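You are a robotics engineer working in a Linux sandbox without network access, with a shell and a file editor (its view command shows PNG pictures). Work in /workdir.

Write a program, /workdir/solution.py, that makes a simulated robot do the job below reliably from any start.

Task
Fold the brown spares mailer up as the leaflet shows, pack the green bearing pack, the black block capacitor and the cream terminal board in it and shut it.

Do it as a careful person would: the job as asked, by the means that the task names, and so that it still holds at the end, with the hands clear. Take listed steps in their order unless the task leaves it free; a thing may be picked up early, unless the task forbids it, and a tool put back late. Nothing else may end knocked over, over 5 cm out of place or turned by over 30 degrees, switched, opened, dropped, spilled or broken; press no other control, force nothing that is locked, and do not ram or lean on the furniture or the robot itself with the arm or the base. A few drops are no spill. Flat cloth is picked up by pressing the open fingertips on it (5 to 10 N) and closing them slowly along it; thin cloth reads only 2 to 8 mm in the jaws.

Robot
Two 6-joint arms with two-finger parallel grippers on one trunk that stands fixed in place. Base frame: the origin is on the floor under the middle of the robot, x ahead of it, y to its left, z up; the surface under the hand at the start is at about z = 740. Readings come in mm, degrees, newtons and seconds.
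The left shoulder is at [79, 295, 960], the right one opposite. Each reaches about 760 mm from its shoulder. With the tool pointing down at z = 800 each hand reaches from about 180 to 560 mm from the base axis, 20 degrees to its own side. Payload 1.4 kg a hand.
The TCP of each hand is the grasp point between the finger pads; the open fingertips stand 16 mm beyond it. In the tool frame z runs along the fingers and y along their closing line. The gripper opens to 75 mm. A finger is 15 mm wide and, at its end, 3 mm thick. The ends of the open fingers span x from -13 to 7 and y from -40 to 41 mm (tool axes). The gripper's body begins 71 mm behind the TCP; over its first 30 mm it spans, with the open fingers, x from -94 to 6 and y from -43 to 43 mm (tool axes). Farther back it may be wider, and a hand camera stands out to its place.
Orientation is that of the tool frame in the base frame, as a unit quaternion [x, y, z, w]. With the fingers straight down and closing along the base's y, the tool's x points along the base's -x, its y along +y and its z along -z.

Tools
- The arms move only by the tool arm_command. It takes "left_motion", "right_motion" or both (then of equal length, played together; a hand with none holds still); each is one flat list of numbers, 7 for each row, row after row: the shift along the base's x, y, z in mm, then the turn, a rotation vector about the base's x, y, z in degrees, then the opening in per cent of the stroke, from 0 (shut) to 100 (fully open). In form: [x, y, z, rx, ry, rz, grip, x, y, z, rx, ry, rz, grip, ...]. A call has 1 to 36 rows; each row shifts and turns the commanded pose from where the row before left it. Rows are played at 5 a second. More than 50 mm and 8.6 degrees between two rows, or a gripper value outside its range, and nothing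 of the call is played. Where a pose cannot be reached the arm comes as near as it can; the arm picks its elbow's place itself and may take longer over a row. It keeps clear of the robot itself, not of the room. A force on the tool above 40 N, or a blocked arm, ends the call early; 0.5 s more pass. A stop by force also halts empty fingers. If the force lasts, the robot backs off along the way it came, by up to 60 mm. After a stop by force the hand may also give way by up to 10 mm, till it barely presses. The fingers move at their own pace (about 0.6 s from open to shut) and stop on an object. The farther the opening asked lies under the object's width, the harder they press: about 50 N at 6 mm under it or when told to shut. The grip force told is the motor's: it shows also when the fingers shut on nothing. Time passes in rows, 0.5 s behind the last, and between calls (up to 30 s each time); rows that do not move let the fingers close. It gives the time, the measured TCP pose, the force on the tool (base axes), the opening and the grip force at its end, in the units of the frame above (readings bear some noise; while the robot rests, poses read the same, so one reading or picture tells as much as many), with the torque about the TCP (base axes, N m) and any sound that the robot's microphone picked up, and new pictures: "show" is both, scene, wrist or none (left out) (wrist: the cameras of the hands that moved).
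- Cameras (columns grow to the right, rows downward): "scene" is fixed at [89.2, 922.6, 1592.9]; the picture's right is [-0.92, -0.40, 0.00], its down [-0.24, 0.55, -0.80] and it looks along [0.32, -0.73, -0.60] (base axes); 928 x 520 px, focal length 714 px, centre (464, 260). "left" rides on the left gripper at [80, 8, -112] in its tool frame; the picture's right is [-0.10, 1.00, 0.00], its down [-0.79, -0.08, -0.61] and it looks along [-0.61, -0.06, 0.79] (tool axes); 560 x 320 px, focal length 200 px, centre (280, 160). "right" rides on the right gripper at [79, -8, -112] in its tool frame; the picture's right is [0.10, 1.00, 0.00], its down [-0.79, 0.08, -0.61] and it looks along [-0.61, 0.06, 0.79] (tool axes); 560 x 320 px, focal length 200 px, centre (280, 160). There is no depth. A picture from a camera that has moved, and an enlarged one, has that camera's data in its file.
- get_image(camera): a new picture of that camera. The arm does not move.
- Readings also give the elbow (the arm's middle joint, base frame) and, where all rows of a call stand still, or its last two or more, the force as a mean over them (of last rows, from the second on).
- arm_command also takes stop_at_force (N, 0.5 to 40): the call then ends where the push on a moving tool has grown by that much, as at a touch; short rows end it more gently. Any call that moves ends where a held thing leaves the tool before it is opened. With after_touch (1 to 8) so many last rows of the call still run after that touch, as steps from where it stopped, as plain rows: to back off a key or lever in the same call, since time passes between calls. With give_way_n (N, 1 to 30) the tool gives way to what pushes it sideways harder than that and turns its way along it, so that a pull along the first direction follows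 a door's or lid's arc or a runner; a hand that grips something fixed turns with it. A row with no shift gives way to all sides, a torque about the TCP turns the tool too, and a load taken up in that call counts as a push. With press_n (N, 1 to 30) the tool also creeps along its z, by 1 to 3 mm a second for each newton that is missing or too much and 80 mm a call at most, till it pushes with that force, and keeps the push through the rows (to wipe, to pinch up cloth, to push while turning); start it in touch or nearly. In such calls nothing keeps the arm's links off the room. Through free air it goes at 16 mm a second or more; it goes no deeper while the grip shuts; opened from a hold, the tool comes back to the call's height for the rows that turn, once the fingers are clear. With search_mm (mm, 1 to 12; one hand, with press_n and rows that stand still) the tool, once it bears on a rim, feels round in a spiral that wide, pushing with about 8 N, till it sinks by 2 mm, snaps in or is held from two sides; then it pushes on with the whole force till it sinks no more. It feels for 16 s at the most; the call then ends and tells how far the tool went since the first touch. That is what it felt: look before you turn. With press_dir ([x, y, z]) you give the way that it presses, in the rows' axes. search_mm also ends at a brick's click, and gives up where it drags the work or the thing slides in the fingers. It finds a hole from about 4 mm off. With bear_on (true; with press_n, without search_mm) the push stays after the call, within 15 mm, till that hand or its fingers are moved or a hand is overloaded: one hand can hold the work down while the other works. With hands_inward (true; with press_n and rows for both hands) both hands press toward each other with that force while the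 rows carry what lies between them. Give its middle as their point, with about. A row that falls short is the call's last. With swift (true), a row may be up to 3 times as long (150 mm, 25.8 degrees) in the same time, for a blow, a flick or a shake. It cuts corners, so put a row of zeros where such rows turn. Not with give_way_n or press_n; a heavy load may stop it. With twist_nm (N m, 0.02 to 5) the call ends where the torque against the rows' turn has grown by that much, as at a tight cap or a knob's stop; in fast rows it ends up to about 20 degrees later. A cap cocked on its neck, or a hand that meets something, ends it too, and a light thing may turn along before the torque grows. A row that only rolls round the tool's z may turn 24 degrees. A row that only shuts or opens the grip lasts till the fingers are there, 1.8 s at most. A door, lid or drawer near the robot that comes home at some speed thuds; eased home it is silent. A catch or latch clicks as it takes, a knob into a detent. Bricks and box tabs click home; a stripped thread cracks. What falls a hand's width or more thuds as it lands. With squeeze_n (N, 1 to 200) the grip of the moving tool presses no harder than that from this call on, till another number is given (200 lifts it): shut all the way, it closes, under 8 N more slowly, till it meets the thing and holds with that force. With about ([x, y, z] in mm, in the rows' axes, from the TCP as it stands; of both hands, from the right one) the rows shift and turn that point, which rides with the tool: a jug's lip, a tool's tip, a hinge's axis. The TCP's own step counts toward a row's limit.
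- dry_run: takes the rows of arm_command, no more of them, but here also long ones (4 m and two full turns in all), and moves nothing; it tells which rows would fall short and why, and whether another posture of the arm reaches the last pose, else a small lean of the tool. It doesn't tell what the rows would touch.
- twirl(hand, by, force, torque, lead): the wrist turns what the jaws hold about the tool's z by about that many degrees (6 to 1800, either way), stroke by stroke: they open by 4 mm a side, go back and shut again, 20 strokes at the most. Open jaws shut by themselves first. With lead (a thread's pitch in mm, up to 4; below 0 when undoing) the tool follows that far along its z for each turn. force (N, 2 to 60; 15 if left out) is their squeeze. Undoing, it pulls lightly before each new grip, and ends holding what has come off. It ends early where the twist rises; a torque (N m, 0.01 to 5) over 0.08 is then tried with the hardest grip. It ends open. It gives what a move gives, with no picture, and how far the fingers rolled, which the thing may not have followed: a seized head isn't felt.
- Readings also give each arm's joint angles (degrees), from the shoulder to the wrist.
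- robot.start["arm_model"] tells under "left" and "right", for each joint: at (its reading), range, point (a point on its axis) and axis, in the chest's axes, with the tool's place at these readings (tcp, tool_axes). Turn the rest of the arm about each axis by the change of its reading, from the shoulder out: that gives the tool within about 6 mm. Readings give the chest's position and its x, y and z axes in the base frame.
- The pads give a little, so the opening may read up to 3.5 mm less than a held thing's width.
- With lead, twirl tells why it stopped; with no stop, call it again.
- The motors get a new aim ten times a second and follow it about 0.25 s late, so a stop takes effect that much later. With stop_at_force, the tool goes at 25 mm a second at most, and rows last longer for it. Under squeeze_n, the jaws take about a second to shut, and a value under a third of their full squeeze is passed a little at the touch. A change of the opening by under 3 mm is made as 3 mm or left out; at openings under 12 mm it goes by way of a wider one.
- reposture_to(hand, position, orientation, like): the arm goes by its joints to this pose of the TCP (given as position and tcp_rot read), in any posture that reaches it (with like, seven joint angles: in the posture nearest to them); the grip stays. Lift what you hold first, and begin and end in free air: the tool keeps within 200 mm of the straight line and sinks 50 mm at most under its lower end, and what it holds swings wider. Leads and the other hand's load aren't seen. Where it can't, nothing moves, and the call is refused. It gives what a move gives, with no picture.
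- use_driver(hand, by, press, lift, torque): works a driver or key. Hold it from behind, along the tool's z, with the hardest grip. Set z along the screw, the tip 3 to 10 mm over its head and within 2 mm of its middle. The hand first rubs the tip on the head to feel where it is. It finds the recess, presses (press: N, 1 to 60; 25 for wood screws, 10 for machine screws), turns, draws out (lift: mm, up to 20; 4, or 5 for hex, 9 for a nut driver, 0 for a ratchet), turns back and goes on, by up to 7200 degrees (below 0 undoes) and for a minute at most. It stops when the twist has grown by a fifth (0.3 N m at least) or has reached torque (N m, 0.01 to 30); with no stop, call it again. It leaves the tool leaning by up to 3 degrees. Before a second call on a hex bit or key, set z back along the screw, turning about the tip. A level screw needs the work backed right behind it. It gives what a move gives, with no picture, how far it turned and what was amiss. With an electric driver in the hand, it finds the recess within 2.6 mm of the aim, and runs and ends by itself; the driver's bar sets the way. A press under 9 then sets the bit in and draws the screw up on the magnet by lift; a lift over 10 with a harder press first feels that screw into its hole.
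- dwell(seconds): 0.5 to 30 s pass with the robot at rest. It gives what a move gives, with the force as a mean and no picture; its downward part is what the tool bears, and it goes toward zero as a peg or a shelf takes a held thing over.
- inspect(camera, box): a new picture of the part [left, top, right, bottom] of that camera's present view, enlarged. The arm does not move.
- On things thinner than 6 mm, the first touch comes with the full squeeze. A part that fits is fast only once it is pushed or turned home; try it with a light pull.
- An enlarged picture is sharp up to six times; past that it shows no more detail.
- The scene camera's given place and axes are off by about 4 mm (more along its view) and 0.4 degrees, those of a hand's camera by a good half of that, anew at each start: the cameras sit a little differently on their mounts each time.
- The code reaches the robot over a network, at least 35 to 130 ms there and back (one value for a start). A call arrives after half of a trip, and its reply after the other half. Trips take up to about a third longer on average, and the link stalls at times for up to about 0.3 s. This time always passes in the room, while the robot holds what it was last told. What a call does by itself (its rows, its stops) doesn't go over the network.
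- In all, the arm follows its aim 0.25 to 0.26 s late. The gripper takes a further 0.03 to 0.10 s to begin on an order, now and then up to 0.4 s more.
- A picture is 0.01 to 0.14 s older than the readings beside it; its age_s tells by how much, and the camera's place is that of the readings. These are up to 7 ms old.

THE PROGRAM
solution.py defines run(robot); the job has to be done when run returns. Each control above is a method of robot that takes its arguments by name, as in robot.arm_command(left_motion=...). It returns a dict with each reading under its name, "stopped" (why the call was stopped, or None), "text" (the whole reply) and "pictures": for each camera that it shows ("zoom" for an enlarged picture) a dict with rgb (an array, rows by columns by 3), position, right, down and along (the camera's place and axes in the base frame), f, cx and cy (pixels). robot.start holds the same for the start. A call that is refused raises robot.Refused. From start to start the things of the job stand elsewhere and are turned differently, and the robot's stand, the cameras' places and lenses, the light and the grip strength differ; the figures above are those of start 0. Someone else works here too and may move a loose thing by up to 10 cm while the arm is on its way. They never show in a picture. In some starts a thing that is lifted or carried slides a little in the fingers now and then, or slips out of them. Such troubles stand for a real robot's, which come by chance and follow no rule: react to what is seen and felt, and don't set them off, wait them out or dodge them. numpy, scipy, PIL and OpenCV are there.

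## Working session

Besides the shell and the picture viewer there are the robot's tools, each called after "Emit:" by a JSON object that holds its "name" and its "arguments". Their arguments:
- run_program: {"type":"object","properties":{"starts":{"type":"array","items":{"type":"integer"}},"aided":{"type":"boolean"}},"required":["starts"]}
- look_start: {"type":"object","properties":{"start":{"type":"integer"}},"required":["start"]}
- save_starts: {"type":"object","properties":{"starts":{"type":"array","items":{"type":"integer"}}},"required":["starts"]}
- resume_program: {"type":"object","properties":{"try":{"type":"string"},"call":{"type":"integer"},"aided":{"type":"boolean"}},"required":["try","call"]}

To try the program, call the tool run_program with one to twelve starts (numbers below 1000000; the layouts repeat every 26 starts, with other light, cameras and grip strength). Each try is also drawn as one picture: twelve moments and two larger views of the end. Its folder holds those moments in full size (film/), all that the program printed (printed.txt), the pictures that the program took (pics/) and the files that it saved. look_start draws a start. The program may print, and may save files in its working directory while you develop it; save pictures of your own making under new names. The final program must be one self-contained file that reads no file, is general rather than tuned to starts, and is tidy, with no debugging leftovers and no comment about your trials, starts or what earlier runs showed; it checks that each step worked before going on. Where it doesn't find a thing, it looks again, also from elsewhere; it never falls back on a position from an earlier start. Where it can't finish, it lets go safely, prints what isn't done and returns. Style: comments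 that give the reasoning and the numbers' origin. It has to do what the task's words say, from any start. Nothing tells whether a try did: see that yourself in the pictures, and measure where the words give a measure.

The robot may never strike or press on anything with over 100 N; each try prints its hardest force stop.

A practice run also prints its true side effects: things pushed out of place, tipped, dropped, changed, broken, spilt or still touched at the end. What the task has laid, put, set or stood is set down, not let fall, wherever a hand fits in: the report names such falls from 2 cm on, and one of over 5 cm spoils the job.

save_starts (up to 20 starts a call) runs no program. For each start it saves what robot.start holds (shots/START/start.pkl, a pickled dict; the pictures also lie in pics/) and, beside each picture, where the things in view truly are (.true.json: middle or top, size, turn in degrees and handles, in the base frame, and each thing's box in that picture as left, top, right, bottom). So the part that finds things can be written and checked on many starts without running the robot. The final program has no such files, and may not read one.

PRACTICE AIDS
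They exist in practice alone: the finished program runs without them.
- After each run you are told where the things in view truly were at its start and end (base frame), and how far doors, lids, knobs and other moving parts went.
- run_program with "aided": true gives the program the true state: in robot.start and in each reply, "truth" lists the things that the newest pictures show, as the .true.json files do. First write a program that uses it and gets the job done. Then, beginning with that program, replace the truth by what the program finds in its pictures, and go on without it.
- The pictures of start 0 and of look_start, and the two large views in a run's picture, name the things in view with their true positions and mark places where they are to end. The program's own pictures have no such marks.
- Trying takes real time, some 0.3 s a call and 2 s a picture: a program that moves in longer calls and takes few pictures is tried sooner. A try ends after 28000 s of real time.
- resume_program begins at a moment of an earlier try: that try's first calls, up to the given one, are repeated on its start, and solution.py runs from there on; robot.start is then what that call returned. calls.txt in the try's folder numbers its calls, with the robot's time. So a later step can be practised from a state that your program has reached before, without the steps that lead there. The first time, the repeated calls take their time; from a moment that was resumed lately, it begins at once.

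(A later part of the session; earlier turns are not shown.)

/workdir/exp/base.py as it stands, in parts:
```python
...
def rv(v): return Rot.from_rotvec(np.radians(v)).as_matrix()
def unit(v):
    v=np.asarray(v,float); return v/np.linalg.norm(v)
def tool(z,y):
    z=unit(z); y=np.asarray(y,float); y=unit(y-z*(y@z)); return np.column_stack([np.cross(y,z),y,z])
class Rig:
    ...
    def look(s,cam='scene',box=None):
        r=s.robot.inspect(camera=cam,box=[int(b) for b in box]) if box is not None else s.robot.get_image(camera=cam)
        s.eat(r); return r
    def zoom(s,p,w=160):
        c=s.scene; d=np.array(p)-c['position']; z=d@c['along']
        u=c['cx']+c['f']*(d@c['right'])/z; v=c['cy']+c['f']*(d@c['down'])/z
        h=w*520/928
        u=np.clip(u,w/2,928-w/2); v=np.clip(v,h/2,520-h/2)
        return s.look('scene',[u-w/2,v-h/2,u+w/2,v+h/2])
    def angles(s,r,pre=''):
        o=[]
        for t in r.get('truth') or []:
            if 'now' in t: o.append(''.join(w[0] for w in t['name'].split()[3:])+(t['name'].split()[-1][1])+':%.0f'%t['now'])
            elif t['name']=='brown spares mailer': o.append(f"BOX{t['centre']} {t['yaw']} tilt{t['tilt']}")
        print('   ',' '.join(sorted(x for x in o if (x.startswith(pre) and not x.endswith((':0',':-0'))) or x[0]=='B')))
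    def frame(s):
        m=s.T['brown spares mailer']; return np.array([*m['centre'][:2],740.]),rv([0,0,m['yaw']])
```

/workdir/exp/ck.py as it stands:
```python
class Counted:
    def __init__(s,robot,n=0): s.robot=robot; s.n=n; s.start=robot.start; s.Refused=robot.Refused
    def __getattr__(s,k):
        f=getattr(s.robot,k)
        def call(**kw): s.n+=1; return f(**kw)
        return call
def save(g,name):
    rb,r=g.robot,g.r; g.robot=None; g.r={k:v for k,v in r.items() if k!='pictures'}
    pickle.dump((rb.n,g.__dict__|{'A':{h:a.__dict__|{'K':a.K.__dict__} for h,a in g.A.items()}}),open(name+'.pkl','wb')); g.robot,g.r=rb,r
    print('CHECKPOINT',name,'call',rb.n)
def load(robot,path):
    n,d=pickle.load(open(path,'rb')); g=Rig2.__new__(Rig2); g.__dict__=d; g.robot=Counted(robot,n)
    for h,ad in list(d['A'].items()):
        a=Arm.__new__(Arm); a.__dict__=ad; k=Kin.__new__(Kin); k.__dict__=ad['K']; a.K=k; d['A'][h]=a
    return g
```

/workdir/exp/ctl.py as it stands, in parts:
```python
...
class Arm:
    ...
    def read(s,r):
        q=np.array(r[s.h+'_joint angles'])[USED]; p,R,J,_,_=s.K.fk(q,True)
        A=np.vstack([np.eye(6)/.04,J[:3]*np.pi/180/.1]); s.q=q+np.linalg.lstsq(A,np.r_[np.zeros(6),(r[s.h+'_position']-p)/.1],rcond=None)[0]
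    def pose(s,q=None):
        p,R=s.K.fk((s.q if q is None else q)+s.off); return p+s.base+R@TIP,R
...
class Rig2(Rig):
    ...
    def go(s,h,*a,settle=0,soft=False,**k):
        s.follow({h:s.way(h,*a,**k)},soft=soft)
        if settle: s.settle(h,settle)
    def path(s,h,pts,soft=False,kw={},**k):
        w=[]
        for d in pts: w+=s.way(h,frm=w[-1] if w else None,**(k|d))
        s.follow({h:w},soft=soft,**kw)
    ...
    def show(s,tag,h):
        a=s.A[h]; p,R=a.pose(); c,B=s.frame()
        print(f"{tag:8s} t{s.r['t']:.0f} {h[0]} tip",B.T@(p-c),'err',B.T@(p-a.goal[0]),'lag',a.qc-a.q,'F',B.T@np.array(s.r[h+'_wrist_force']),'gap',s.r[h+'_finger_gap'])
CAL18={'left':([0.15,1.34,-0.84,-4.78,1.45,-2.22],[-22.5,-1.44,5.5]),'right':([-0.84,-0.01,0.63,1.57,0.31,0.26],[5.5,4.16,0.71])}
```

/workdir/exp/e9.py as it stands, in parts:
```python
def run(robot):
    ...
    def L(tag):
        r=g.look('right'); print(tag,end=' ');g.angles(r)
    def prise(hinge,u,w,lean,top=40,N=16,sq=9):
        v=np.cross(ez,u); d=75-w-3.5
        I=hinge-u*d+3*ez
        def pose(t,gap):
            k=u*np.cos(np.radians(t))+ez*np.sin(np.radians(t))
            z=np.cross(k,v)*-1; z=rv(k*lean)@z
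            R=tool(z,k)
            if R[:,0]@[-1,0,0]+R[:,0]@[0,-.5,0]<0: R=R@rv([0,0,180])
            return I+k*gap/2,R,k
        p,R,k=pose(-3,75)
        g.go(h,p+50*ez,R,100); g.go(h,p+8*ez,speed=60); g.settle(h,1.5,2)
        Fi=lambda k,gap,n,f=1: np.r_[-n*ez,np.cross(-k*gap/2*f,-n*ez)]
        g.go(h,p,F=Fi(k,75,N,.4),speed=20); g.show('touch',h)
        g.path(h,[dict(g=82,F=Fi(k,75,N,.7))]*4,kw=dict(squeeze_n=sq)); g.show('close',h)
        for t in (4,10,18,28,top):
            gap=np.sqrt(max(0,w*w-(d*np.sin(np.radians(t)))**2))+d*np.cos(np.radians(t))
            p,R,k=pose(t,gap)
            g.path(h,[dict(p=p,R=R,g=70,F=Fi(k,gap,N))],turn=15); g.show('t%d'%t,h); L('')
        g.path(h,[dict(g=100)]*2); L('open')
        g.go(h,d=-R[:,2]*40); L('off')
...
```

View /workdir/tmp/m.png

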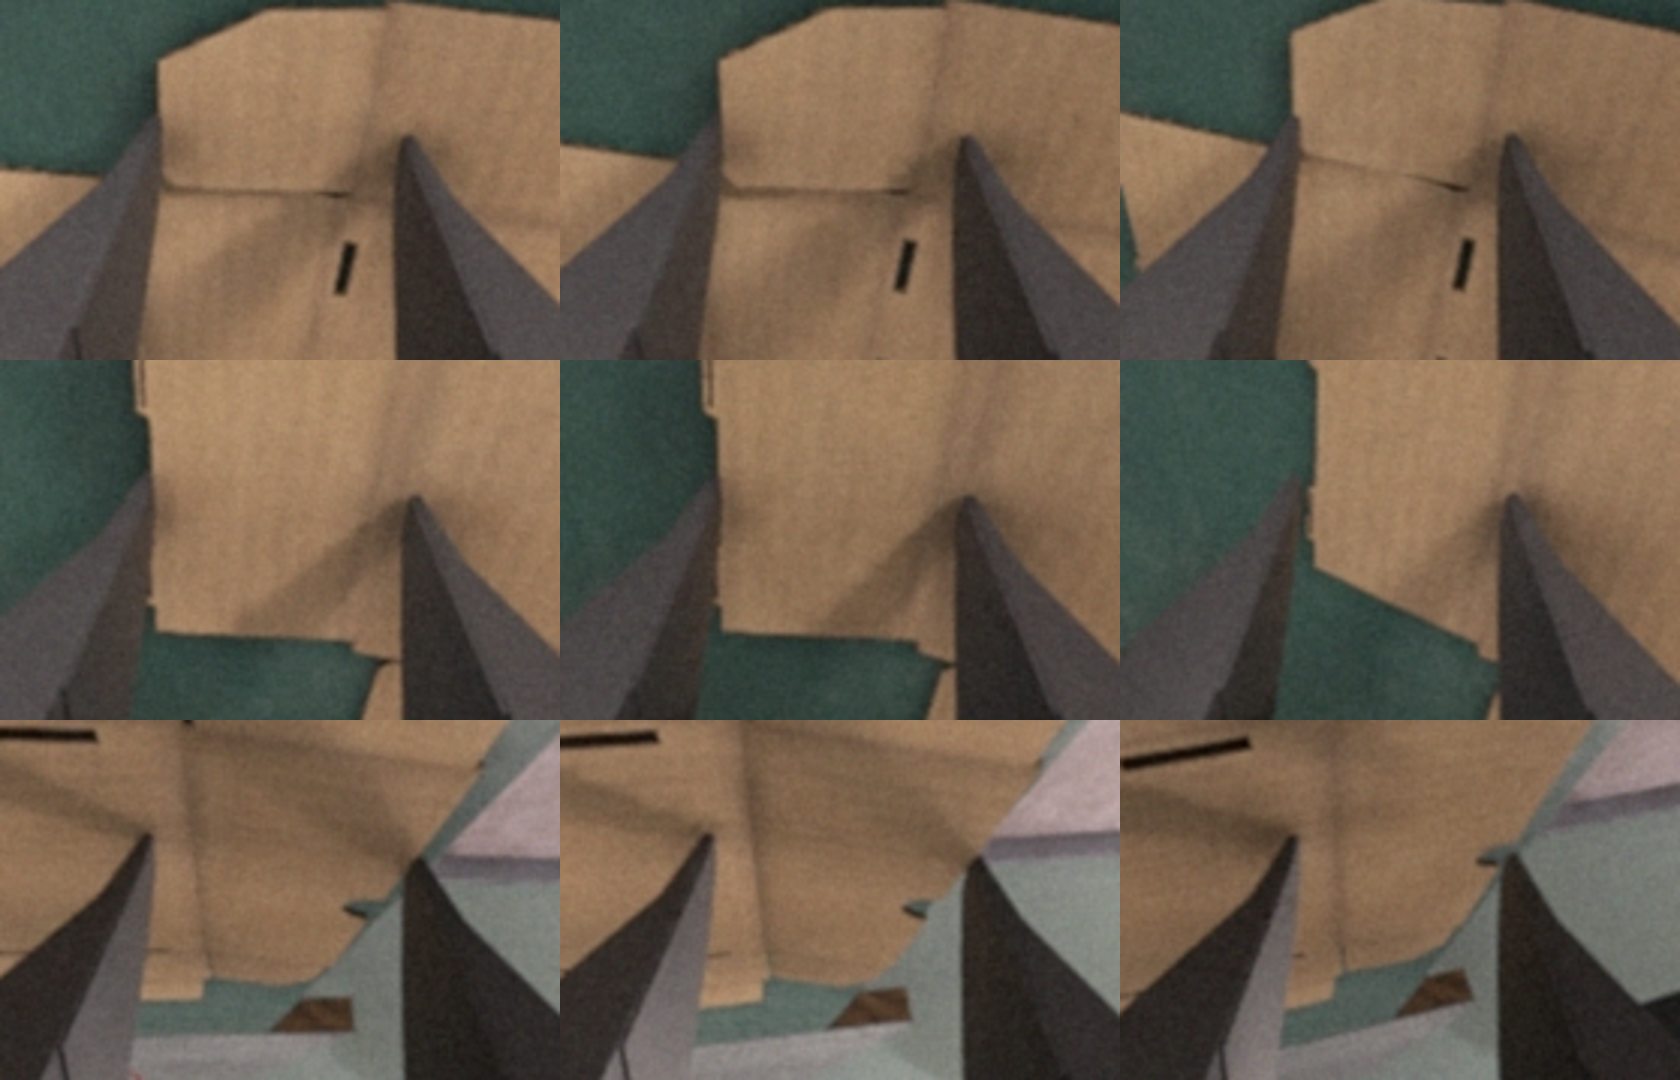

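```bash
cd /workdir; python3 - <<'E'
s=open('exp/e9.py').read()
a=s.index("        for t in (4,10,18,28,top):"); b=s.index("        g.path(h,[dict(g=100)]*2)")
s=s[:a]+"""        pts=[]
        for t in np.linspace(0,top,7)[1:]:
            gap=np.sqrt(max(0,w*w-(d*np.sin(np.radians(t)))**2))+d*np.cos(np.radians(t))
            p,R,k=pose(t,gap); pts.append(dict(p=p,R=R,g=60,F=Fi(k,gap,N)))
        g.path(h,pts,turn=40); g.show('t%d'%t,h); print('grip',g.r[h+'_grip_force']); L('')
"""+s[b:]
s=s.replace("N=16,sq=9","N=20,sq=13").replace("top=40","top=34")
open('exp/e9.py','w').write(s)
E
cat exp/base.py exp/kin.py exp/ctl.py exp/ck.py exp/e9.py > solution.py;OMP_NUM_THREADS=1 timeout 100 python3 exp/fake.py | grep -i -E 'fail|long|error'
```

```text
(no output)
```

Emit:
{"name": "run_program", "arguments": {"starts": [18], "aided": true}}

```text
start 18: the program ran to its end; ended at 53 s after 35 calls; force stops 0; side effects: none; picture: runs/022_start18/film.png
truly, at the start (base frame, mm): brown spares mailer middle [469.0, -72.0, 741.0], turned -87.0 degrees; green bearing pack middle [523.0, 262.0, 749.0], turned -70.0 degrees; brown spares mailer inside top [473.0, -72.0, 743.0], turned -87.0 degrees; black block capacitor middle [696.0, 104.0, 750.0], turned 13.0 degrees; cream terminal board middle [407.0, -386.0, 751.0], turned -152.0 degrees; brown spares mailer right front ear middle [391.0, -186.0, 741.0], turned to -0.0 degrees (shut 90.0, open 0.0); brown spares mailer front wall middle [384.0, -76.0, 741.0], turned to 0.0 degrees (shut 90.0, open 0.0); brown spares mailer right outer wall middle [475.0, -189.0, 741.0], turned to -0.0 degrees (shut 90.0, open 0.0); brown spares mailer left front ear middle [380.0, 33.0, 741.0],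 turned to -0.0 degrees (shut 90.0, open 0.0); brown spares mailer right wall top middle [477.0, -222.0, 741.0], turned to 0.0 degrees (shut 90.0, open 0.0); brown spares mailer right inner wall middle [478.0, -254.0, 741.0], turned to 0.0 degrees (shut 90.0, open 0.0); brown spares mailer left outer wall middle [463.0, 45.0, 741.0], turned to -0.0 degrees (shut 90.0, open 0.0); brown spares mailer right back ear middle [559.0, -178.0, 741.0], turned to 0.0 degrees (shut 90.0, open 0.0); brown spares mailer back wall middle [555.0, -68.0, 741.0], turned to -0.0 degrees (shut 90.0, open 0.0); brown spares mailer left wall top middle [462.0, 78.0, 741.0], turned to 0.0 degrees (shut 90.0, open 0.0); brown spares mailer left inner wall middle [460.0, 109.0, 741.0], turned to 0.0 degrees (shut 90.0, open 0.0)
truly, at the end (base frame, mm): brown spares mailer middle [470.0, -70.0, 742.0], turned -88.0 degrees; green bearing pack middle [523.0, 262.0, 749.0], turned -70.0 degrees; brown spares mailer inside top [474.0, -69.0, 743.0], turned -88.0 degrees; black block capacitor middle [696.0, 104.0, 750.0], turned 13.0 degrees; cream terminal board middle [407.0, -386.0, 751.0], turned -152.0 degrees; brown spares mailer right front ear middle [390.0, -182.0, 749.0], turned to 17.5 degrees (shut 90.0, open 0.0); brown spares mailer right outer wall middle [474.0, -187.0, 742.0], turned to 0.0 degrees (shut 90.0, open 0.0); brown spares mailer front wall middle [384.0, -73.0, 742.0], turned to 0.1 degrees (shut 90.0, open 0.0); brown spares mailer right wall top middle [476.0, -219.0, 742.0], turned to 1.2 degrees (shut 90.0, open 0.0); brown spares mailer right inner wall middle [477.0, -250.0, 748.0], turned to 11.5 degrees (shut 90.0, open 0.0); brown spares mailer right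 back ear middle [558.0, -176.0, 742.0], turned to 0.7 degrees (shut 90.0, open 0.0); brown spares mailer back wall middle [555.0, -66.0, 742.0], turned to -0.0 degrees (shut 90.0, open 0.0); brown spares mailer left front ear middle [381.0, 37.0, 742.0], turned to 0.0 degrees (shut 90.0, open 0.0); brown spares mailer left outer wall middle [465.0, 48.0, 742.0], turned to 0.0 degrees (shut 90.0, open 0.0); brown spares mailer right lid wing middle [644.0, -161.0, 742.0], turned to 0.1 degrees (shut 90.0, open 0.0); brown spares mailer left back ear middle [549.0, 44.0, 742.0], turned to 0.0 degrees (shut 90.0, open 0.0)
truly, parts that move: brown spares mailer right front ear turns from 90 (shut) to 0 (open) degrees: -0 at the start, -0 to 34.3 on the way, 17.5 at the end; brown spares mailer front wall turns from 90 (shut) to 0 (open) degrees: 0 at the start, -0.6 to 0.1 on the way, 0.1 at the end; brown spares mailer right outer wall turns from 90 (shut) to 0 (open) degrees: -0 at the start, -0.2 to 0.2 on the way, 0 at the end; brown spares mailer left front ear turns from 90 (shut) to 0 (open) degrees: -0 at the start, -0 to -0 on the way, 0 at the end; brown spares mailer right wall top turns from 90 (shut) to 0 (open) degrees: 0 at the start, 0 to 5.7 on the way, 1.2 at the end; brown spares mailer right inner wall turns from 90 (shut) to 0 (open) degrees: 0 at the start, -0.5 to 33.7 on the way, 11.5 at the end; brown spares mailer left outer wall turns from 90 (shut) to 0 (open) degrees: -0 at the start, -0 to -0 on the way, 0 at the end; brown spares mailer right back ear turns from 90 (shut) to 0 (open) degrees: 0 at the start, 0 to 0.7 on the way, 0.7 at the end
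touch    t8 r tip [107.6 -80.1  -1.7] err [ 4.4 -0.1 -2.8] lag [-0.4  5.3  3.  -5.   3.4  0.3] F [-1.7  0.5 22.3] gap 74.9
close    t10 r tip [105.7 -79.6  -0.6] err [ 4.5  0.3 -1.6] lag [-0.2  3.3  2.4 -4.1  3.3  0.2] F [ 0.6  0.7 17. ] gap 66.5
t34      t12 r tip [ 97.8 -80.6  18. ] err [ 3.2  0.4 -3.8] lag [  0.6   5.3   0.9 -10.1  -4.4   3.6] F [ 1.7 -3.6 17.6] gap 54.6
grip 0.0
     BOX[470.0, -71.0, 742.0] -87.0 tilt0 rfea:18
open     BOX[470.0, -71.0, 742.0] -87.0 tilt0 rfea:18
off     BOX[470.0, -71.0, 742.0] -87.0 tilt0 rfea:18
touch    t24 r tip [178.4  -2.   -3.1] err [ 2.5 -0.9 -4.1] lag [-0.5  6.2  3.2 -5.3  1.  -0.3] F [-2.1 -4.4 21.8] gap 74.5
close    t26 r tip [180.5  -1.7  -1.5] err [ 6.6 -0.8 -2.6] lag [ 0.1  3.8  1.7 -3.9  2.5 -0.7] F [-0.1 -1.3 12.8] gap 63.3
t34      t29 r tip [170.3  -1.   17. ] err [ 4.  -0.  -5.6] lag [ 0.7  5.6  2.  -8.  -5.9  3.8] F [ 2.7 -1.  18.1] gap 56.7
grip 11.6
     BOX[470.0, -72.0, 741.0] -87.0 tilt0 rbea:1 rfea:18 riwa:34 rwto:6
open     BOX[470.0, -71.0, 742.0] -87.0 tilt0 rbea:1 rfea:18 riwa:12 rwto:1
off     BOX[470.0, -70.0, 742.0] -88.0 tilt0 rbea:1 rfea:18 riwa:12 rwto:1
CHECKPOINT two call 23
touch    t45 r tip [ 36.9 -84.8   1.4] err [ 3.6 -4.   0.3] lag [ 0.4  6.2  4.2  5.1  7.7 -1. ] F [-0.4  2.5 25.2] gap 74.2
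close    t46 r tip [ 35.7 -91.6  -0.1] err [  2.3 -10.8  -1.1] lag [ 0.7  6.1  4.4  5.2  7.9 -1.3] F [ 0.4  0.2 25.3] gap 62.6
t33      t49 r tip [ 37.2 -70.8  15.9] err [ 4.   1.4 -5.9] lag [-0.1  5.7  1.7 -7.7  6.8 -2. ] F [-0.8 -5.1 19.3] gap 46.2
grip 0.0
     BOX[470.0, -70.0, 741.0] -88.0 tilt0 rbea:1 rfea:18 riwa:12 rwto:1
open     BOX[470.0, -70.0, 742.0] -88.0 tilt0 rbea:1 rfea:18 riwa:12 rwto:1
off     BOX[470.0, -70.0, 742.0] -88.0 tilt0 rbea:1 rfea:18 riwa:12 rwto:1
CHECKPOINT three call 35
```

```bash
cd /workdir
cat > exp/e10.py <<'E'
def run(robot):
    g=load(robot,'/workdir/runs/022_start18/three.pkl')
    c,B=g.frame(); W=lambda x,y,z: c+B@[x,y,z]
    ex,ey,ez=B.T; h='right'
    def L(tag):
        r=g.look('right'); print(tag,'t',g.r['t'],end=' ');g.angles(r,'r')
    g.path(h,[dict(d=60*ez,g=0)],kw=dict(squeeze_n=200))
    RR=tool(-ez-.8*ex,-ex)
    g.go(h,W(160,-80,70),RR,0)
    RL=tool(-ez+0.7*ex+0.1*ey,-ex+0.7*ey)
    g.go('left',W(-80,0,120),RL,0)
    g.go('left',W(-60,0,15),speed=80); g.go('left',W(-60,0,3),F=(0,0,-10),speed=30)
    g.go(h,W(150,-80,10)); g.go(h,W(145,-80,1),speed=30); g.show('low',h)
    g.go(h,W(127,-80,1),speed=30); g.show('in',h); L('in')
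    def arc(a,r,x=85,y=-80): return W(x+r*np.cos(np.radians(a)),y,r*np.sin(np.radians(a)))
    for A in (60,90,115,140):
        g.path(h,[dict(p=arc(a,40)) for a in range(10,A+1,5)],speed=80); g.show('push',h); L('at %d'%A)
        g.path(h,[dict(p=arc(a,40)) for a in range(A-10,9,-15)],speed=100); L('rel')
    g.r=g.robot.dwell(seconds=15); L('wait')
    g.path(h,[dict(p=W(160,-80,50)),dict(p=W(235,0,40)),dict(p=W(222,0,8))]); g.go(h,W(218,0,0),speed=30); g.show('low',h)
    g.go(h,W(200,0,0),speed=30); g.show('in',h); L('in')
    save(g,'chain')
    for A in (30,60,90,115):
        g.path(h,[dict(p=arc(a,min(100,max(45,110-a*1.5)),88.4,0)) for a in range(10,A+1,5)],speed=80); g.show('push',h); L('at %d'%A)
        if A>80: g.path(h,[dict(p=arc(a,45,88.4,0)) for a in range(A-10,14,-15)],speed=100); L('rel')
    save(g,'wall')
    g.zoom(W(80,0,30),300)
E
cat exp/base.py exp/kin.py exp/ctl.py exp/ck.py exp/e10.py > solution.py
```

```text
(no output)
```

Emit:
{"name": "resume_program", "arguments": {"try": "022_start18", "call": 35, "aided": true}}

```text
start 18: the program ran to its end; ended at 146 s after 44 calls; force stops 0; side effects: sp box is still touched; picture: runs/023_start18/film.png
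truly, at the start (base frame, mm): brown spares mailer middle [469.0, -72.0, 741.0], turned -87.0 degrees; green bearing pack middle [523.0, 262.0, 749.0], turned -70.0 degrees; brown spares mailer inside top [473.0, -72.0, 743.0], turned -87.0 degrees; black block capacitor middle [696.0, 104.0, 750.0], turned 13.0 degrees; cream terminal board middle [407.0, -386.0, 751.0], turned -152.0 degrees; brown spares mailer right front ear middle [391.0, -186.0, 741.0], turned to -0.0 degrees (shut 90.0, open 0.0); brown spares mailer front wall middle [384.0, -76.0, 741.0], turned to 0.0 degrees (shut 90.0, open 0.0); brown spares mailer right outer wall middle [475.0, -189.0, 741.0], turned to -0.0 degrees (shut 90.0, open 0.0); brown spares mailer left front ear middle [380.0, 33.0, 741.0], turned to -0.0 degrees (shut 90.0, open 0.0); brown spares mailer right wall top middle [477.0, -222.0, 741.0], turned to 0.0 degrees (shut 90.0, open 0.0); brown spares mailer right inner wall middle [478.0, -254.0, 741.0], turned to 0.0 degrees (shut 90.0, open 0.0); brown spares mailer left outer wall middle [463.0, 45.0, 741.0], turned to -0.0 degrees (shut 90.0, open 0.0); brown spares mailer right back ear middle [559.0, -178.0, 741.0], turned to 0.0 degrees (shut 90.0, open 0.0); brown spares mailer back wall middle [555.0, -68.0, 741.0], turned to -0.0 degrees (shut 90.0, open 0.0); brown spares mailer left wall top middle [462.0, 78.0, 741.0], turned to 0.0 degrees (shut 90.0, open 0.0); brown spares mailer left inner wall middle [460.0, 109.0, 741.0], turned to 0.0 degrees (shut 90.0, open 0.0)
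truly, at the end (base frame, mm): brown spares mailer middle [470.0, -70.0, 741.0], turned -88.0 degrees; green bearing pack middle [523.0, 262.0, 749.0], turned -70.0 degrees; brown spares mailer inside top [474.0, -70.0, 743.0], turned -88.0 degrees; black block capacitor middle [696.0, 104.0, 750.0], turned 13.0 degrees; cream terminal board middle [407.0, -386.0, 751.0], turned -152.0 degrees; brown spares mailer right wall top middle [475.0, -193.0, 792.0], turned to 2.5 degrees (shut 90.0, open 0.0); brown spares mailer right outer wall middle [474.0, -175.0, 765.0], turned to 55.2 degrees (shut 90.0, open 0.0); brown spares mailer left outer wall middle [465.0, 48.0, 742.0], turned to 0.0 degrees (shut 90.0, open 0.0); brown spares mailer right inner wall middle [475.0, -199.0, 823.0], turned to 24.3 degrees (shut 90.0, open 0.0); brown spares mailer left wall top middle [463.0, 80.0, 742.0], turned to -0.0 degrees (shut 90.0, open 0.0); brown spares mailer right back ear middle [558.0, -176.0, 742.0], turned to 0.7 degrees (shut 90.0, open 0.0); brown spares mailer left back ear middle [549.0, 43.0, 742.0], turned to 0.0 degrees (shut 90.0, open 0.0); brown spares mailer left front ear middle [381.0, 36.0, 742.0], turned to 0.0 degrees (shut 90.0, open 0.0); brown spares mailer right front ear middle [390.0, -166.0, 765.0], turned to 71.4 degrees (shut 90.0, open 0.0); brown spares mailer left inner wall middle [462.0, 112.0, 742.0], turned to -0.0 degrees (shut 90.0, open 0.0); brown spares mailer back wall middle [555.0, -66.0, 742.0], turned to 0.0 degrees (shut 90.0, open 0.0)
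truly, parts that move: brown spares mailer right front ear turns from 90 (shut) to 0 (open) degrees: -0 at the start, -0 to 138.7 on the way, 71.4 at the end; brown spares mailer front wall turns from 90 (shut) to 0 (open) degrees: 0 at the start, -0.6 to 0.1 on the way, 0 at the end; brown spares mailer right outer wall turns from 90 (shut) to 0 (open) degrees: -0 at the start, -0.2 to 112 on the way, 55.2 at the end; brown spares mailer left front ear turns from 90 (shut) to 0 (open) degrees: -0 at the start, -0 to -0 on the way, 0 at the end; brown spares mailer right wall top turns from 90 (shut) to 0 (open) degrees: 0 at the start, 0 to 14.7 on the way, 2.5 at the end; brown spares mailer right inner wall turns from 90 (shut) to 0 (open) degrees: 0 at the start, -0.5 to 53.4 on the way, 24.3 at the end; brown spares mailer left outer wall turns from 90 (shut) to 0 (open) degrees: -0 at the start, -0 to -0 on the way, 0 at the end; brown spares mailer right back ear turns from 90 (shut) to 0 (open) degrees: 0 at the start, 0 to 0.7 on the way, 0.7 at the end
  0.7 -0.3 -1.   0.6] F [ 2.9  6.6 -3.3] gap 0.0
at 60 t 76.8     BOX[470.0, -70.0, 741.0] -88.0 tilt0 rfea:60 riwa:12 rwto:1
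rel t 78.4     BOX[470.0, -70.0, 741.0] -88.0 tilt0 rfea:33 riwa:12 rwto:1
push     t83 r tip [ 86.4 -79.4  39.5] err [ 1.4  0.6 -0.5] lag [ 0.5 -1.5  0.7 -0.7 -0.8  0.8] F [ 3.6  7.2 -3.2] gap 0.0
at 90 t 83.0     BOX[470.0, -70.0, 741.0] -88.0 tilt0 rfea:90 riwa:12 rwto:1
rel t 84.9     BOX[470.0, -70.0, 741.0] -88.0 tilt0 rfea:45 riwa:12 rwto:1
push     t90 r tip [ 68.4 -80.4  36.9] err [ 0.3 -0.4  0.7] lag [ 0.4  1.   0.7 -0.9 -0.6  0.8] F [ 1.5 -0.3  2.8] gap 0.0
at 115 t 90.4     BOX[470.0, -70.0, 741.0] -88.0 tilt0 rfea:116 riwa:12 rwto:1
rel t 92.8     BOX[470.0, -70.0, 741.0] -88.0 tilt0 rfea:59 riwa:12 rwto:1
push     t99 r tip [ 55.  -80.5  27.7] err [ 0.7 -0.5  2. ] lag [ 0.4  1.6  0.3 -0.7  0.7  0.4] F [2.4 0.2 3.2] gap 0.0
at 140 t 99.2     BOX[470.0, -70.0, 741.0] -88.0 tilt0 rfea:139 riwa:12 rwto:1
rel t 102.0     BOX[470.0, -70.0, 741.0] -88.0 tilt0 rfea:72 riwa:12 rwto:1
wait t 117.8     BOX[470.0, -70.0, 741.0] -88.0 tilt0 rfea:72 riwa:12 rwto:1
low      t122 r tip [218.6   1.5   2.1] err [0.6 1.5 2.1] lag [ 0.2  1.2  1.1 -1.1  0.5  0.6] F [0.8 0.7 1.8] gap 0.0
in       t124 r tip [204.9   1.5   1.3] err [4.9 1.5 1.3] lag [ 0.8 -1.4  1.1 -1.  -1.   1. ] F [ 6.4  9.2 -1.5] gap 0.0
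in t 123.8     BOX[470.0, -70.0, 741.0] -88.0 tilt0 rbea:1 riwa:12 rwto:1
CHECKPOINT chain call 66
push     t126 r tip [156.2   2.9  35.5] err [11.5  2.9  3. ] lag [ 0.8 -0.3  0.7 -0.9 -3.4  1.3] F [ 4.7  6.8 -0.9] gap 0.0
at 30 t 126.0     BOX[470.0, -70.0, 741.0] -88.0 tilt0 rbea:1 riwa:53 rowa:12 rwto:15
push     t130 r tip [137.7   2.9  41.4] err [26.8  2.9  2.4] lag [ 2.7 -0.2  0.7 -1.8 -4.1  1.8] F [9.7 6.6 1.9] gap 0.0
at 60 t 129.7     BOX[470.0, -70.0, 741.0] -88.0 tilt0 rbea:1 rfea:72 riwa:26 rowa:39 rwto:6
push     t135 r tip [98.2  1.8 41.7] err [ 9.8  1.8 -3.3] lag [ 1.  -1.4  0.6 -0.7 -2.4  1.3] F [ 3.6  9.3 -3.4] gap 0.0
at 90 t 134.9     BOX[470.0, -70.0, 741.0] -88.0 tilt0 rbea:1 rfea:72 riwa:24 rowa:78 rwto:2
rel t 136.9     BOX[470.0, -70.0, 741.0] -88.0 tilt0 rbea:1 rfea:72 riwa:26 rowa:40 rwto:3
push     t143 r tip [73.3  0.8 40.2] err [ 3.9  0.8 -0.6] lag [ 0.8  0.7  1.1 -1.3 -0.9  1.1] F [2.  0.2 3.5] gap 0.0
at 115 t 142.9     BOX[470.0, -70.0, 741.0] -88.0 tilt0 rbea:1 rfea:71 riwa:24 rowa:112 rwto:3
rel t 145.3     BOX[470.0, -70.0, 741.0] -88.0 tilt0 rbea:1 rfea:71 riwa:24 rowa:55 rwto:2
CHECKPOINT wall call 78
```

```bash
cd /workdir; cat $(ls -d runs/* | tail -1)/printed.txt | cut -c1-170 | head -20
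```

```text
  IK fail right [ 418.  -127.7  829.2] 16.1 [ 13.9  60.1  54.6  86.4  49.7 -79.2]
  IK fail right [ 418.  -127.7  849.2] 37.2 [ 13.9  59.1  51.6  86.4  49.7 -79.2]
  IK fail right [ 416.8 -133.5  847. ] 20.6 [ 12.8  57.4  55.6  86.4  49.1 -75.7]
  IK fail right [ 415.5 -139.4  844.9] 5.3 [ 11.6  56.   59.1  86.4  48.7 -72.1]
low      t72 r tip [145.2 -79.9   0. ] err [ 0.2  0.1 -1. ] lag [ 0.3  0.9  0.7 -0.6 -0.9  0.5] F [1.5 0.5 4.1] gap 0.0
in       t74 r tip [128.5 -78.1   1.3] err [1.5 1.9 0.3] lag [ 0.4 -1.7  1.3 -1.3 -1.   0.9] F [ 2.5  5.8 -3.9] gap 0.0
in t 73.6     BOX[470.0, -70.0, 741.0] -88.0 tilt0 rfea:18 riwa:12 rwto:1
push     t77 r tip [106.4 -78.1  33.4] err [ 1.4  1.9 -1.3] lag [ 0.4 -1.6  0.7 -0.3 -1.   0.6] F [ 2.9  6.6 -3.3] gap 0.0
at 60 t 76.8     BOX[470.0, -70.0, 741.0] -88.0 tilt0 rfea:60 riwa:12 rwto:1
rel t 78.4     BOX[470.0, -70.0, 741.0] -88.0 tilt0 rfea:33 riwa:12 rwto:1
push     t83 r tip [ 86.4 -79.4  39.5] err [ 1.4  0.6 -0.5] lag [ 0.5 -1.5  0.7 -0.7 -0.8  0.8] F [ 3.6  7.2 -3.2] gap 0.0
at 90 t 83.0     BOX[470.0, -70.0, 741.0] -88.0 tilt0 rfea:90 riwa:12 rwto:1
rel t 84.9     BOX[470.0, -70.0, 741.0] -88.0 tilt0 rfea:45 riwa:12 rwto:1
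push     t90 r tip [ 68.4 -80.4  36.9] err [ 0.3 -0.4  0.7] lag [ 0.4  1.   0.7 -0.9 -0.6  0.8] F [ 1.5 -0.3  2.8] gap 0.0
at 115 t 90.4     BOX[470.0, -70.0, 741.0] -88.0 tilt0 rfea:116 riwa:12 rwto:1
rel t 92.8     BOX[470.0, -70.0, 741.0] -88.0 tilt0 rfea:59 riwa:12 rwto:1
push     t99 r tip [ 55.  -80.5  27.7] err [ 0.7 -0.5  2. ] lag [ 0.4  1.6  0.3 -0.7  0.7  0.4] F [2.4 0.2 3.2] gap 0.0
at 140 t 99.2     BOX[470.0, -70.0, 741.0] -88.0 tilt0 rfea:139 riwa:12 rwto:1
rel t 102.0     BOX[470.0, -70.0, 741.0] -88.0 tilt0 rfea:72 riwa:12 rwto:1
wait t 117.8     BOX[470.0, -70.0, 741.0] -88.0 tilt0 rfea:72 riwa:12 rwto:1
```

```bash
cd /workdir
cat > exp/e11.py <<'E'
def run(robot):
    g=load(robot,'/workdir/runs/023_start18/wall.pkl')
    c,B=g.frame(); W=lambda x,y,z: c+B@[x,y,z]
    ex,ey,ez=B.T; h='right'
    def L(tag):
        r=g.look('right'); print(tag,'t',g.r['t'],end=' ');g.angles(r,'r')
    def arc(a,r,x=85,y=-90): return W(x+r*np.cos(np.radians(a)),y,r*np.sin(np.radians(a)))
    g.path(h,[dict(p=W(150,0,15)),dict(p=W(150,-90,15)),dict(p=arc(40,40))])
    g.path(h,[dict(p=arc(a,40)) for a in range(50,111,15)],speed=80); g.r=g.robot.dwell(seconds=1)
    g.path(h,[dict(p=arc(a,40)) for a in range(120,151,15)],speed=80); L('150')
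    g.r=g.robot.dwell(seconds=30); L('held')
    g.path(h,[dict(p=arc(a,40)) for a in range(135,49,-15)],speed=100); L('rel')
    g.path(h,[dict(p=arc(a,40)) for a in range(65,171,15)]+[dict(p=W(45,-90,5),F=-3*ez)],speed=80); g.show('flat',h); L('flat')
    g.path(h,[dict(p=arc(a,40)) for a in range(165,49,-15)],speed=100); L('rel')
    g.path(h,[dict(p=arc(a,40)) for a in range(65,171,15)]+[dict(p=W(45,-90,5),F=-14*ez)],speed=80); g.show('flat',h); L('hard')
    g.path(h,[dict(p=arc(a,40)) for a in range(165,49,-15)],speed=100); L('rel')
    g.path(h,[dict(p=W(115,-90,80),R=tool(-ez,-ex)),dict(p=W(60,-90,80))]+[dict(p=arc(a,40)) for a in range(120,14,-15)],speed=100); L('back')
    g.path(h,[dict(p=arc(a,40)) for a in range(30,121,15)]+[dict(p=W(60,-90,80))],speed=100); L('rel')
    save(g,'ear')
E
cat exp/base.py exp/kin.py exp/ctl.py exp/ck.py exp/e11.py > solution.py
```

```text
(no output)
```

Emit:
{"name": "resume_program", "arguments": {"try": "023_start18", "call": 78, "aided": true}}

```text
start 18: the program ran to its end; ended at 208 s after 21 calls; force stops 0; side effects: sp box is still touched; picture: runs/024_start18/film.png
truly, at the start (base frame, mm): brown spares mailer middle [469.0, -72.0, 741.0], turned -87.0 degrees; green bearing pack middle [523.0, 262.0, 749.0], turned -70.0 degrees; brown spares mailer inside top [473.0, -72.0, 743.0], turned -87.0 degrees; black block capacitor middle [696.0, 104.0, 750.0], turned 13.0 degrees; cream terminal board middle [407.0, -386.0, 751.0], turned -152.0 degrees; brown spares mailer right front ear middle [391.0, -186.0, 741.0], turned to -0.0 degrees (shut 90.0, open 0.0); brown spares mailer front wall middle [384.0, -76.0, 741.0], turned to 0.0 degrees (shut 90.0, open 0.0);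 brown spares mailer right outer wall middle [475.0, -189.0, 741.0], turned to -0.0 degrees (shut 90.0, open 0.0); brown spares mailer left front ear middle [380.0, 33.0, 741.0], turned to -0.0 degrees (shut 90.0, open 0.0); brown spares mailer right wall top middle [477.0, -222.0, 741.0], turned to 0.0 degrees (shut 90.0, open 0.0); brown spares mailer right inner wall middle [478.0, -254.0, 741.0], turned to 0.0 degrees (shut 90.0, open 0.0); brown spares mailer left outer wall middle [463.0, 45.0, 741.0], turned to -0.0 degrees (shut 90.0, open 0.0); brown spares mailer right back ear middle [559.0, -178.0, 741.0], turned to 0.0 degrees (shut 90.0, open 0.0); brown spares mailer back wall middle [555.0, -68.0, 741.0], turned to -0.0 degrees (shut 90.0, open 0.0); brown spares mailer left wall top middle [462.0, 78.0, 741.0], turned to 0.0 degrees (shut 90.0, open 0.0); brown spares mailer left inner wall middle [460.0, 109.0, 741.0], turned to 0.0 degrees (shut 90.0, open 0.0)
truly, at the end (base frame, mm): brown spares mailer middle [470.0, -70.0, 741.0], turned -88.0 degrees; green bearing pack middle [523.0, 262.0, 749.0], turned -70.0 degrees; brown spares mailer inside top [474.0, -70.0, 743.0], turned -88.0 degrees; black block capacitor middle [696.0, 104.0, 750.0], turned 13.0 degrees; cream terminal board middle [407.0, -386.0, 751.0], turned -152.0 degrees; brown spares mailer left outer wall middle [465.0, 47.0, 742.0], turned to 0.0 degrees (shut 90.0, open 0.0); brown spares mailer right front ear middle [390.0, -163.0, 766.0], turned to 79.5 degrees (shut 90.0, open 0.0); brown spares mailer left wall top middle [463.0, 80.0, 742.0], turned to -0.0 degrees (shut 90.0, open 0.0); brown spares mailer left back ear middle [549.0, 43.0, 742.0], turned to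 0.0 degrees (shut 90.0, open 0.0); brown spares mailer left front ear middle [381.0, 36.0, 742.0], turned to 0.0 degrees (shut 90.0, open 0.0); brown spares mailer right inner wall middle [474.0, -171.0, 831.0], turned to 27.6 degrees (shut 90.0, open 0.0); brown spares mailer right wall top middle [475.0, -176.0, 800.0], turned to 3.0 degrees (shut 90.0, open 0.0); brown spares mailer left inner wall middle [462.0, 111.0, 742.0], turned to -0.0 degrees (shut 90.0, open 0.0); brown spares mailer front wall middle [385.0, -74.0, 742.0], turned to 0.0 degrees (shut 90.0, open 0.0); brown spares mailer back wall middle [556.0, -66.0, 742.0], turned to 0.0 degrees (shut 90.0, open 0.0); brown spares mailer right outer wall middle [474.0, -167.0, 769.0], turned to 72.6 degrees (shut 90.0, open 0.0)
truly, parts that move: brown spares mailer right front ear turns from 90 (shut) to 0 (open) degrees: -0 at the start, -0 to 172 on the way, 79.5 at the end; brown spares mailer front wall turns from 90 (shut) to 0 (open) degrees: 0 at the start, 0 to 0.1 on the way, 0 at the end; brown spares mailer right outer wall turns from 90 (shut) to 0 (open) degrees: -0 at the start, -0 to 125.1 on the way, 72.6 at the end; brown spares mailer left front ear turns from 90 (shut) to 0 (open) degrees: -0 at the start, -0 to -0 on the way, 0 at the end; brown spares mailer right wall top turns from 90 (shut) to 0 (open) degrees: 0 at the start, 0 to 14.7 on the way, 3 at the end; brown spares mailer right inner wall turns from 90 (shut) to 0 (open) degrees: 0 at the start, 0 to 58.6 on the way, 27.6 at the end; brown spares mailer left outer wall turns from 90 (shut) to 0 (open) degrees: -0 at the start, -0 to -0 on the way, 0 at the end; brown spares mailer right back ear turns from 90 (shut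) to 0 (open) degrees: 0 at the start, 0 to 0.7 on the way, 0.7 at the end
150 t 152.8     BOX[470.0, -70.0, 741.0] -88.0 tilt0 rfea:146 riwa:24 rowa:111 rwto:2
held t 183.6     BOX[470.0, -70.0, 741.0] -88.0 tilt0 rfea:151 riwa:24 rowa:114 rwto:2
rel t 185.8     BOX[470.0, -70.0, 741.0] -88.0 tilt0 rfea:90 riwa:24 rowa:66 rwto:2
flat     t189 r tip [  45.2 -100.8    7.3] err [  0.2 -10.8   2.3] lag [ 0.3  2.   0.5 -3.3  3.3  0.4] F [3.  0.5 8.9] gap 0.0
flat t 188.7     BOX[470.0, -70.0, 741.0] -88.0 tilt0 rfea:172 riwa:24 rowa:125 rwto:2
rel t 191.5     BOX[470.0, -70.0, 741.0] -88.0 tilt0 rfea:97 riwa:24 rowa:70 rwto:2
flat     t195 r tip [  46.5 -101.     5. ] err [  1.5 -11.   -0. ] lag [ 0.3  4.3  1.7 -4.3 10.3 -1.2] F [ 1.9  1.5 19. ] gap 0.0
hard t 195.3     BOX[470.0, -70.0, 741.0] -88.0 tilt0 rfea:172 riwa:23 rowa:125 rwto:2
rel t 199.0     BOX[470.0, -70.0, 741.0] -88.0 tilt0 rfea:102 riwa:23 rowa:72 rwto:2
back t 204.4     BOX[470.0, -70.0, 741.0] -88.0 tilt0 rfea:58 riwa:59 rowa:47 rwto:14
rel t 207.4     BOX[470.0, -70.0, 741.0] -88.0 tilt0 rfea:80 riwa:28 rowa:73 rwto:3
CHECKPOINT ear call 99
```

```bash
cd /workdir
cat > exp/e12.py <<'E'
def run(robot):
    g=Rig2(Counted(robot),CAL18); c=g.scene; print(c['position']); D=[]
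    h='right'; p=np.array([420,-330,830.]); v=unit(p+[0,0,80]-c['position'])
    z=unit(np.cross(np.cross(v,[0,0,-1.]),v))
    for y,gr in ((v,0),(np.cross(v,z),0),(np.cross(v,z),100)):
        R=tool(z,y)
        if R[:,0]@[-1,-.5,0]<0: R=R@rv([0,0,180])
        g.go(h,p,R,gr); g.go(h,p,R,gr); q,R=g.A[h].pose(); r=g.zoom(q-R[:,2]*95-R[:,0]*20,330); D.append((q,R,gr,r['pictures']['zoom'],g.A[h].q))
    pickle.dump(D,open('D.pkl','wb'))
E
cat exp/base.py exp/kin.py exp/ctl.py exp/ck.py exp/e12.py > solution.py;  python3 -c "
import pickle;print(pickle.load(open('shots/18/start.pkl','rb'))['pictures']['scene']['position'])"
```

```text
[ 401.7 -817.2 1411.3]
```

Emit:
{"name": "run_program", "arguments": {"starts": [18]}}

```text
start 18: the program ran to its end; ended at 13 s after 9 calls; force stops 0; side effects: none; picture: runs/025_start18/film.png
truly, at the start (base frame, mm): brown spares mailer middle [469.0, -72.0, 741.0], turned -87.0 degrees; green bearing pack middle [523.0, 262.0, 749.0], turned -70.0 degrees; brown spares mailer inside top [473.0, -72.0, 743.0], turned -87.0 degrees; black block capacitor middle [696.0, 104.0, 750.0], turned 13.0 degrees; cream terminal board middle [407.0, -386.0, 751.0], turned -152.0 degrees; brown spares mailer right front ear middle [391.0, -186.0, 741.0], turned to -0.0 degrees (shut 90.0, open 0.0); brown spares mailer front wall middle [384.0, -76.0, 741.0], turned to 0.0 degrees (shut 90.0, open 0.0); brown spares mailer right outer wall middle [475.0, -189.0, 741.0], turned to -0.0 degrees (shut 90.0, open 0.0); brown spares mailer left front ear middle [380.0, 33.0, 741.0], turned to -0.0 degrees (shut 90.0, open 0.0); brown spares mailer right wall top middle [477.0, -222.0, 741.0], turned to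 0.0 degrees (shut 90.0, open 0.0); brown spares mailer right inner wall middle [478.0, -254.0, 741.0], turned to 0.0 degrees (shut 90.0, open 0.0); brown spares mailer left outer wall middle [463.0, 45.0, 741.0], turned to -0.0 degrees (shut 90.0, open 0.0); brown spares mailer right back ear middle [559.0, -178.0, 741.0], turned to 0.0 degrees (shut 90.0, open 0.0); brown spares mailer back wall middle [555.0, -68.0, 741.0], turned to -0.0 degrees (shut 90.0, open 0.0); brown spares mailer left wall top middle [462.0, 78.0, 741.0], turned to 0.0 degrees (shut 90.0, open 0.0); brown spares mailer left inner wall middle [460.0, 109.0, 741.0], turned to 0.0 degrees (shut 90.0, open 0.0)
truly, at the end (base frame, mm): brown spares mailer middle [469.0, -72.0, 741.0], turned -87.0 degrees; green bearing pack middle [523.0, 262.0, 749.0], turned -70.0 degrees; brown spares mailer inside top [473.0, -72.0, 743.0], turned -87.0 degrees; black block capacitor middle [696.0, 104.0, 750.0], turned 13.0 degrees; cream terminal board middle [407.0, -386.0, 751.0], turned -152.0 degrees; brown spares mailer right inner wall middle [478.0, -254.0, 741.0], turned to 0.0 degrees (shut 90.0, open 0.0); brown spares mailer right wall top middle [477.0, -222.0, 741.0], turned to 0.0 degrees (shut 90.0, open 0.0); brown spares mailer right front ear middle [391.0, -186.0, 741.0], turned to -0.0 degrees (shut 90.0, open 0.0); brown spares mailer right outer wall middle [475.0, -189.0, 741.0], turned to -0.0 degrees (shut 90.0, open 0.0); brown spares mailer right back ear middle [559.0, -178.0, 741.0], turned to 0.0 degrees (shut 90.0, open 0.0); brown spares mailer front wall middle [384.0, -76.0, 741.0], turned to 0.0 degrees (shut 90.0, open 0.0); brown spares mailer right lid wing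 middle [644.0, -162.0, 741.0], turned to 0.0 degrees (shut 90.0, open 0.0); brown spares mailer back wall middle [555.0, -68.0, 741.0], turned to -0.0 degrees (shut 90.0, open 0.0); brown spares mailer lid middle [638.0, -64.0, 741.0], turned to -0.0 degrees (shut 90.0, open 0.0); brown spares mailer left front ear middle [380.0, 33.0, 741.0], turned to -0.0 degrees (shut 90.0, open 0.0); brown spares mailer left outer wall middle [463.0, 45.0, 741.0], turned to -0.0 degrees (shut 90.0, open 0.0)
truly, parts that move: brown spares mailer right front ear turns from 90 (shut) to 0 (open) degrees: -0 at the start, -0 to -0 on the way, -0 at the end; brown spares mailer front wall turns from 90 (shut) to 0 (open) degrees: 0 at the start, 0 to 0 on the way, 0 at the end; brown spares mailer right outer wall turns from 90 (shut) to 0 (open) degrees: -0 at the start, -0 to -0 on the way, -0 at the end; brown spares mailer left front ear turns from 90 (shut) to 0 (open) degrees: -0 at the start, -0 to -0 on the way, -0 at the end; brown spares mailer right wall top turns from 90 (shut) to 0 (open) degrees: 0 at the start, 0 to 0 on the way, 0 at the end; brown spares mailer right inner wall turns from 90 (shut) to 0 (open) degrees: 0 at the start, 0 to 0 on the way, 0 at the end; brown spares mailer left outer wall turns from 90 (shut) to 0 (open) degrees: -0 at the start, -0 to -0 on the way, -0 at the end; brown spares mailer right back ear turns from 90 (shut) to 0 (open) degrees: 0 at the start, 0 to 0 on the way, 0 at the end
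[ 401.7 -817.2 1411.3]
```

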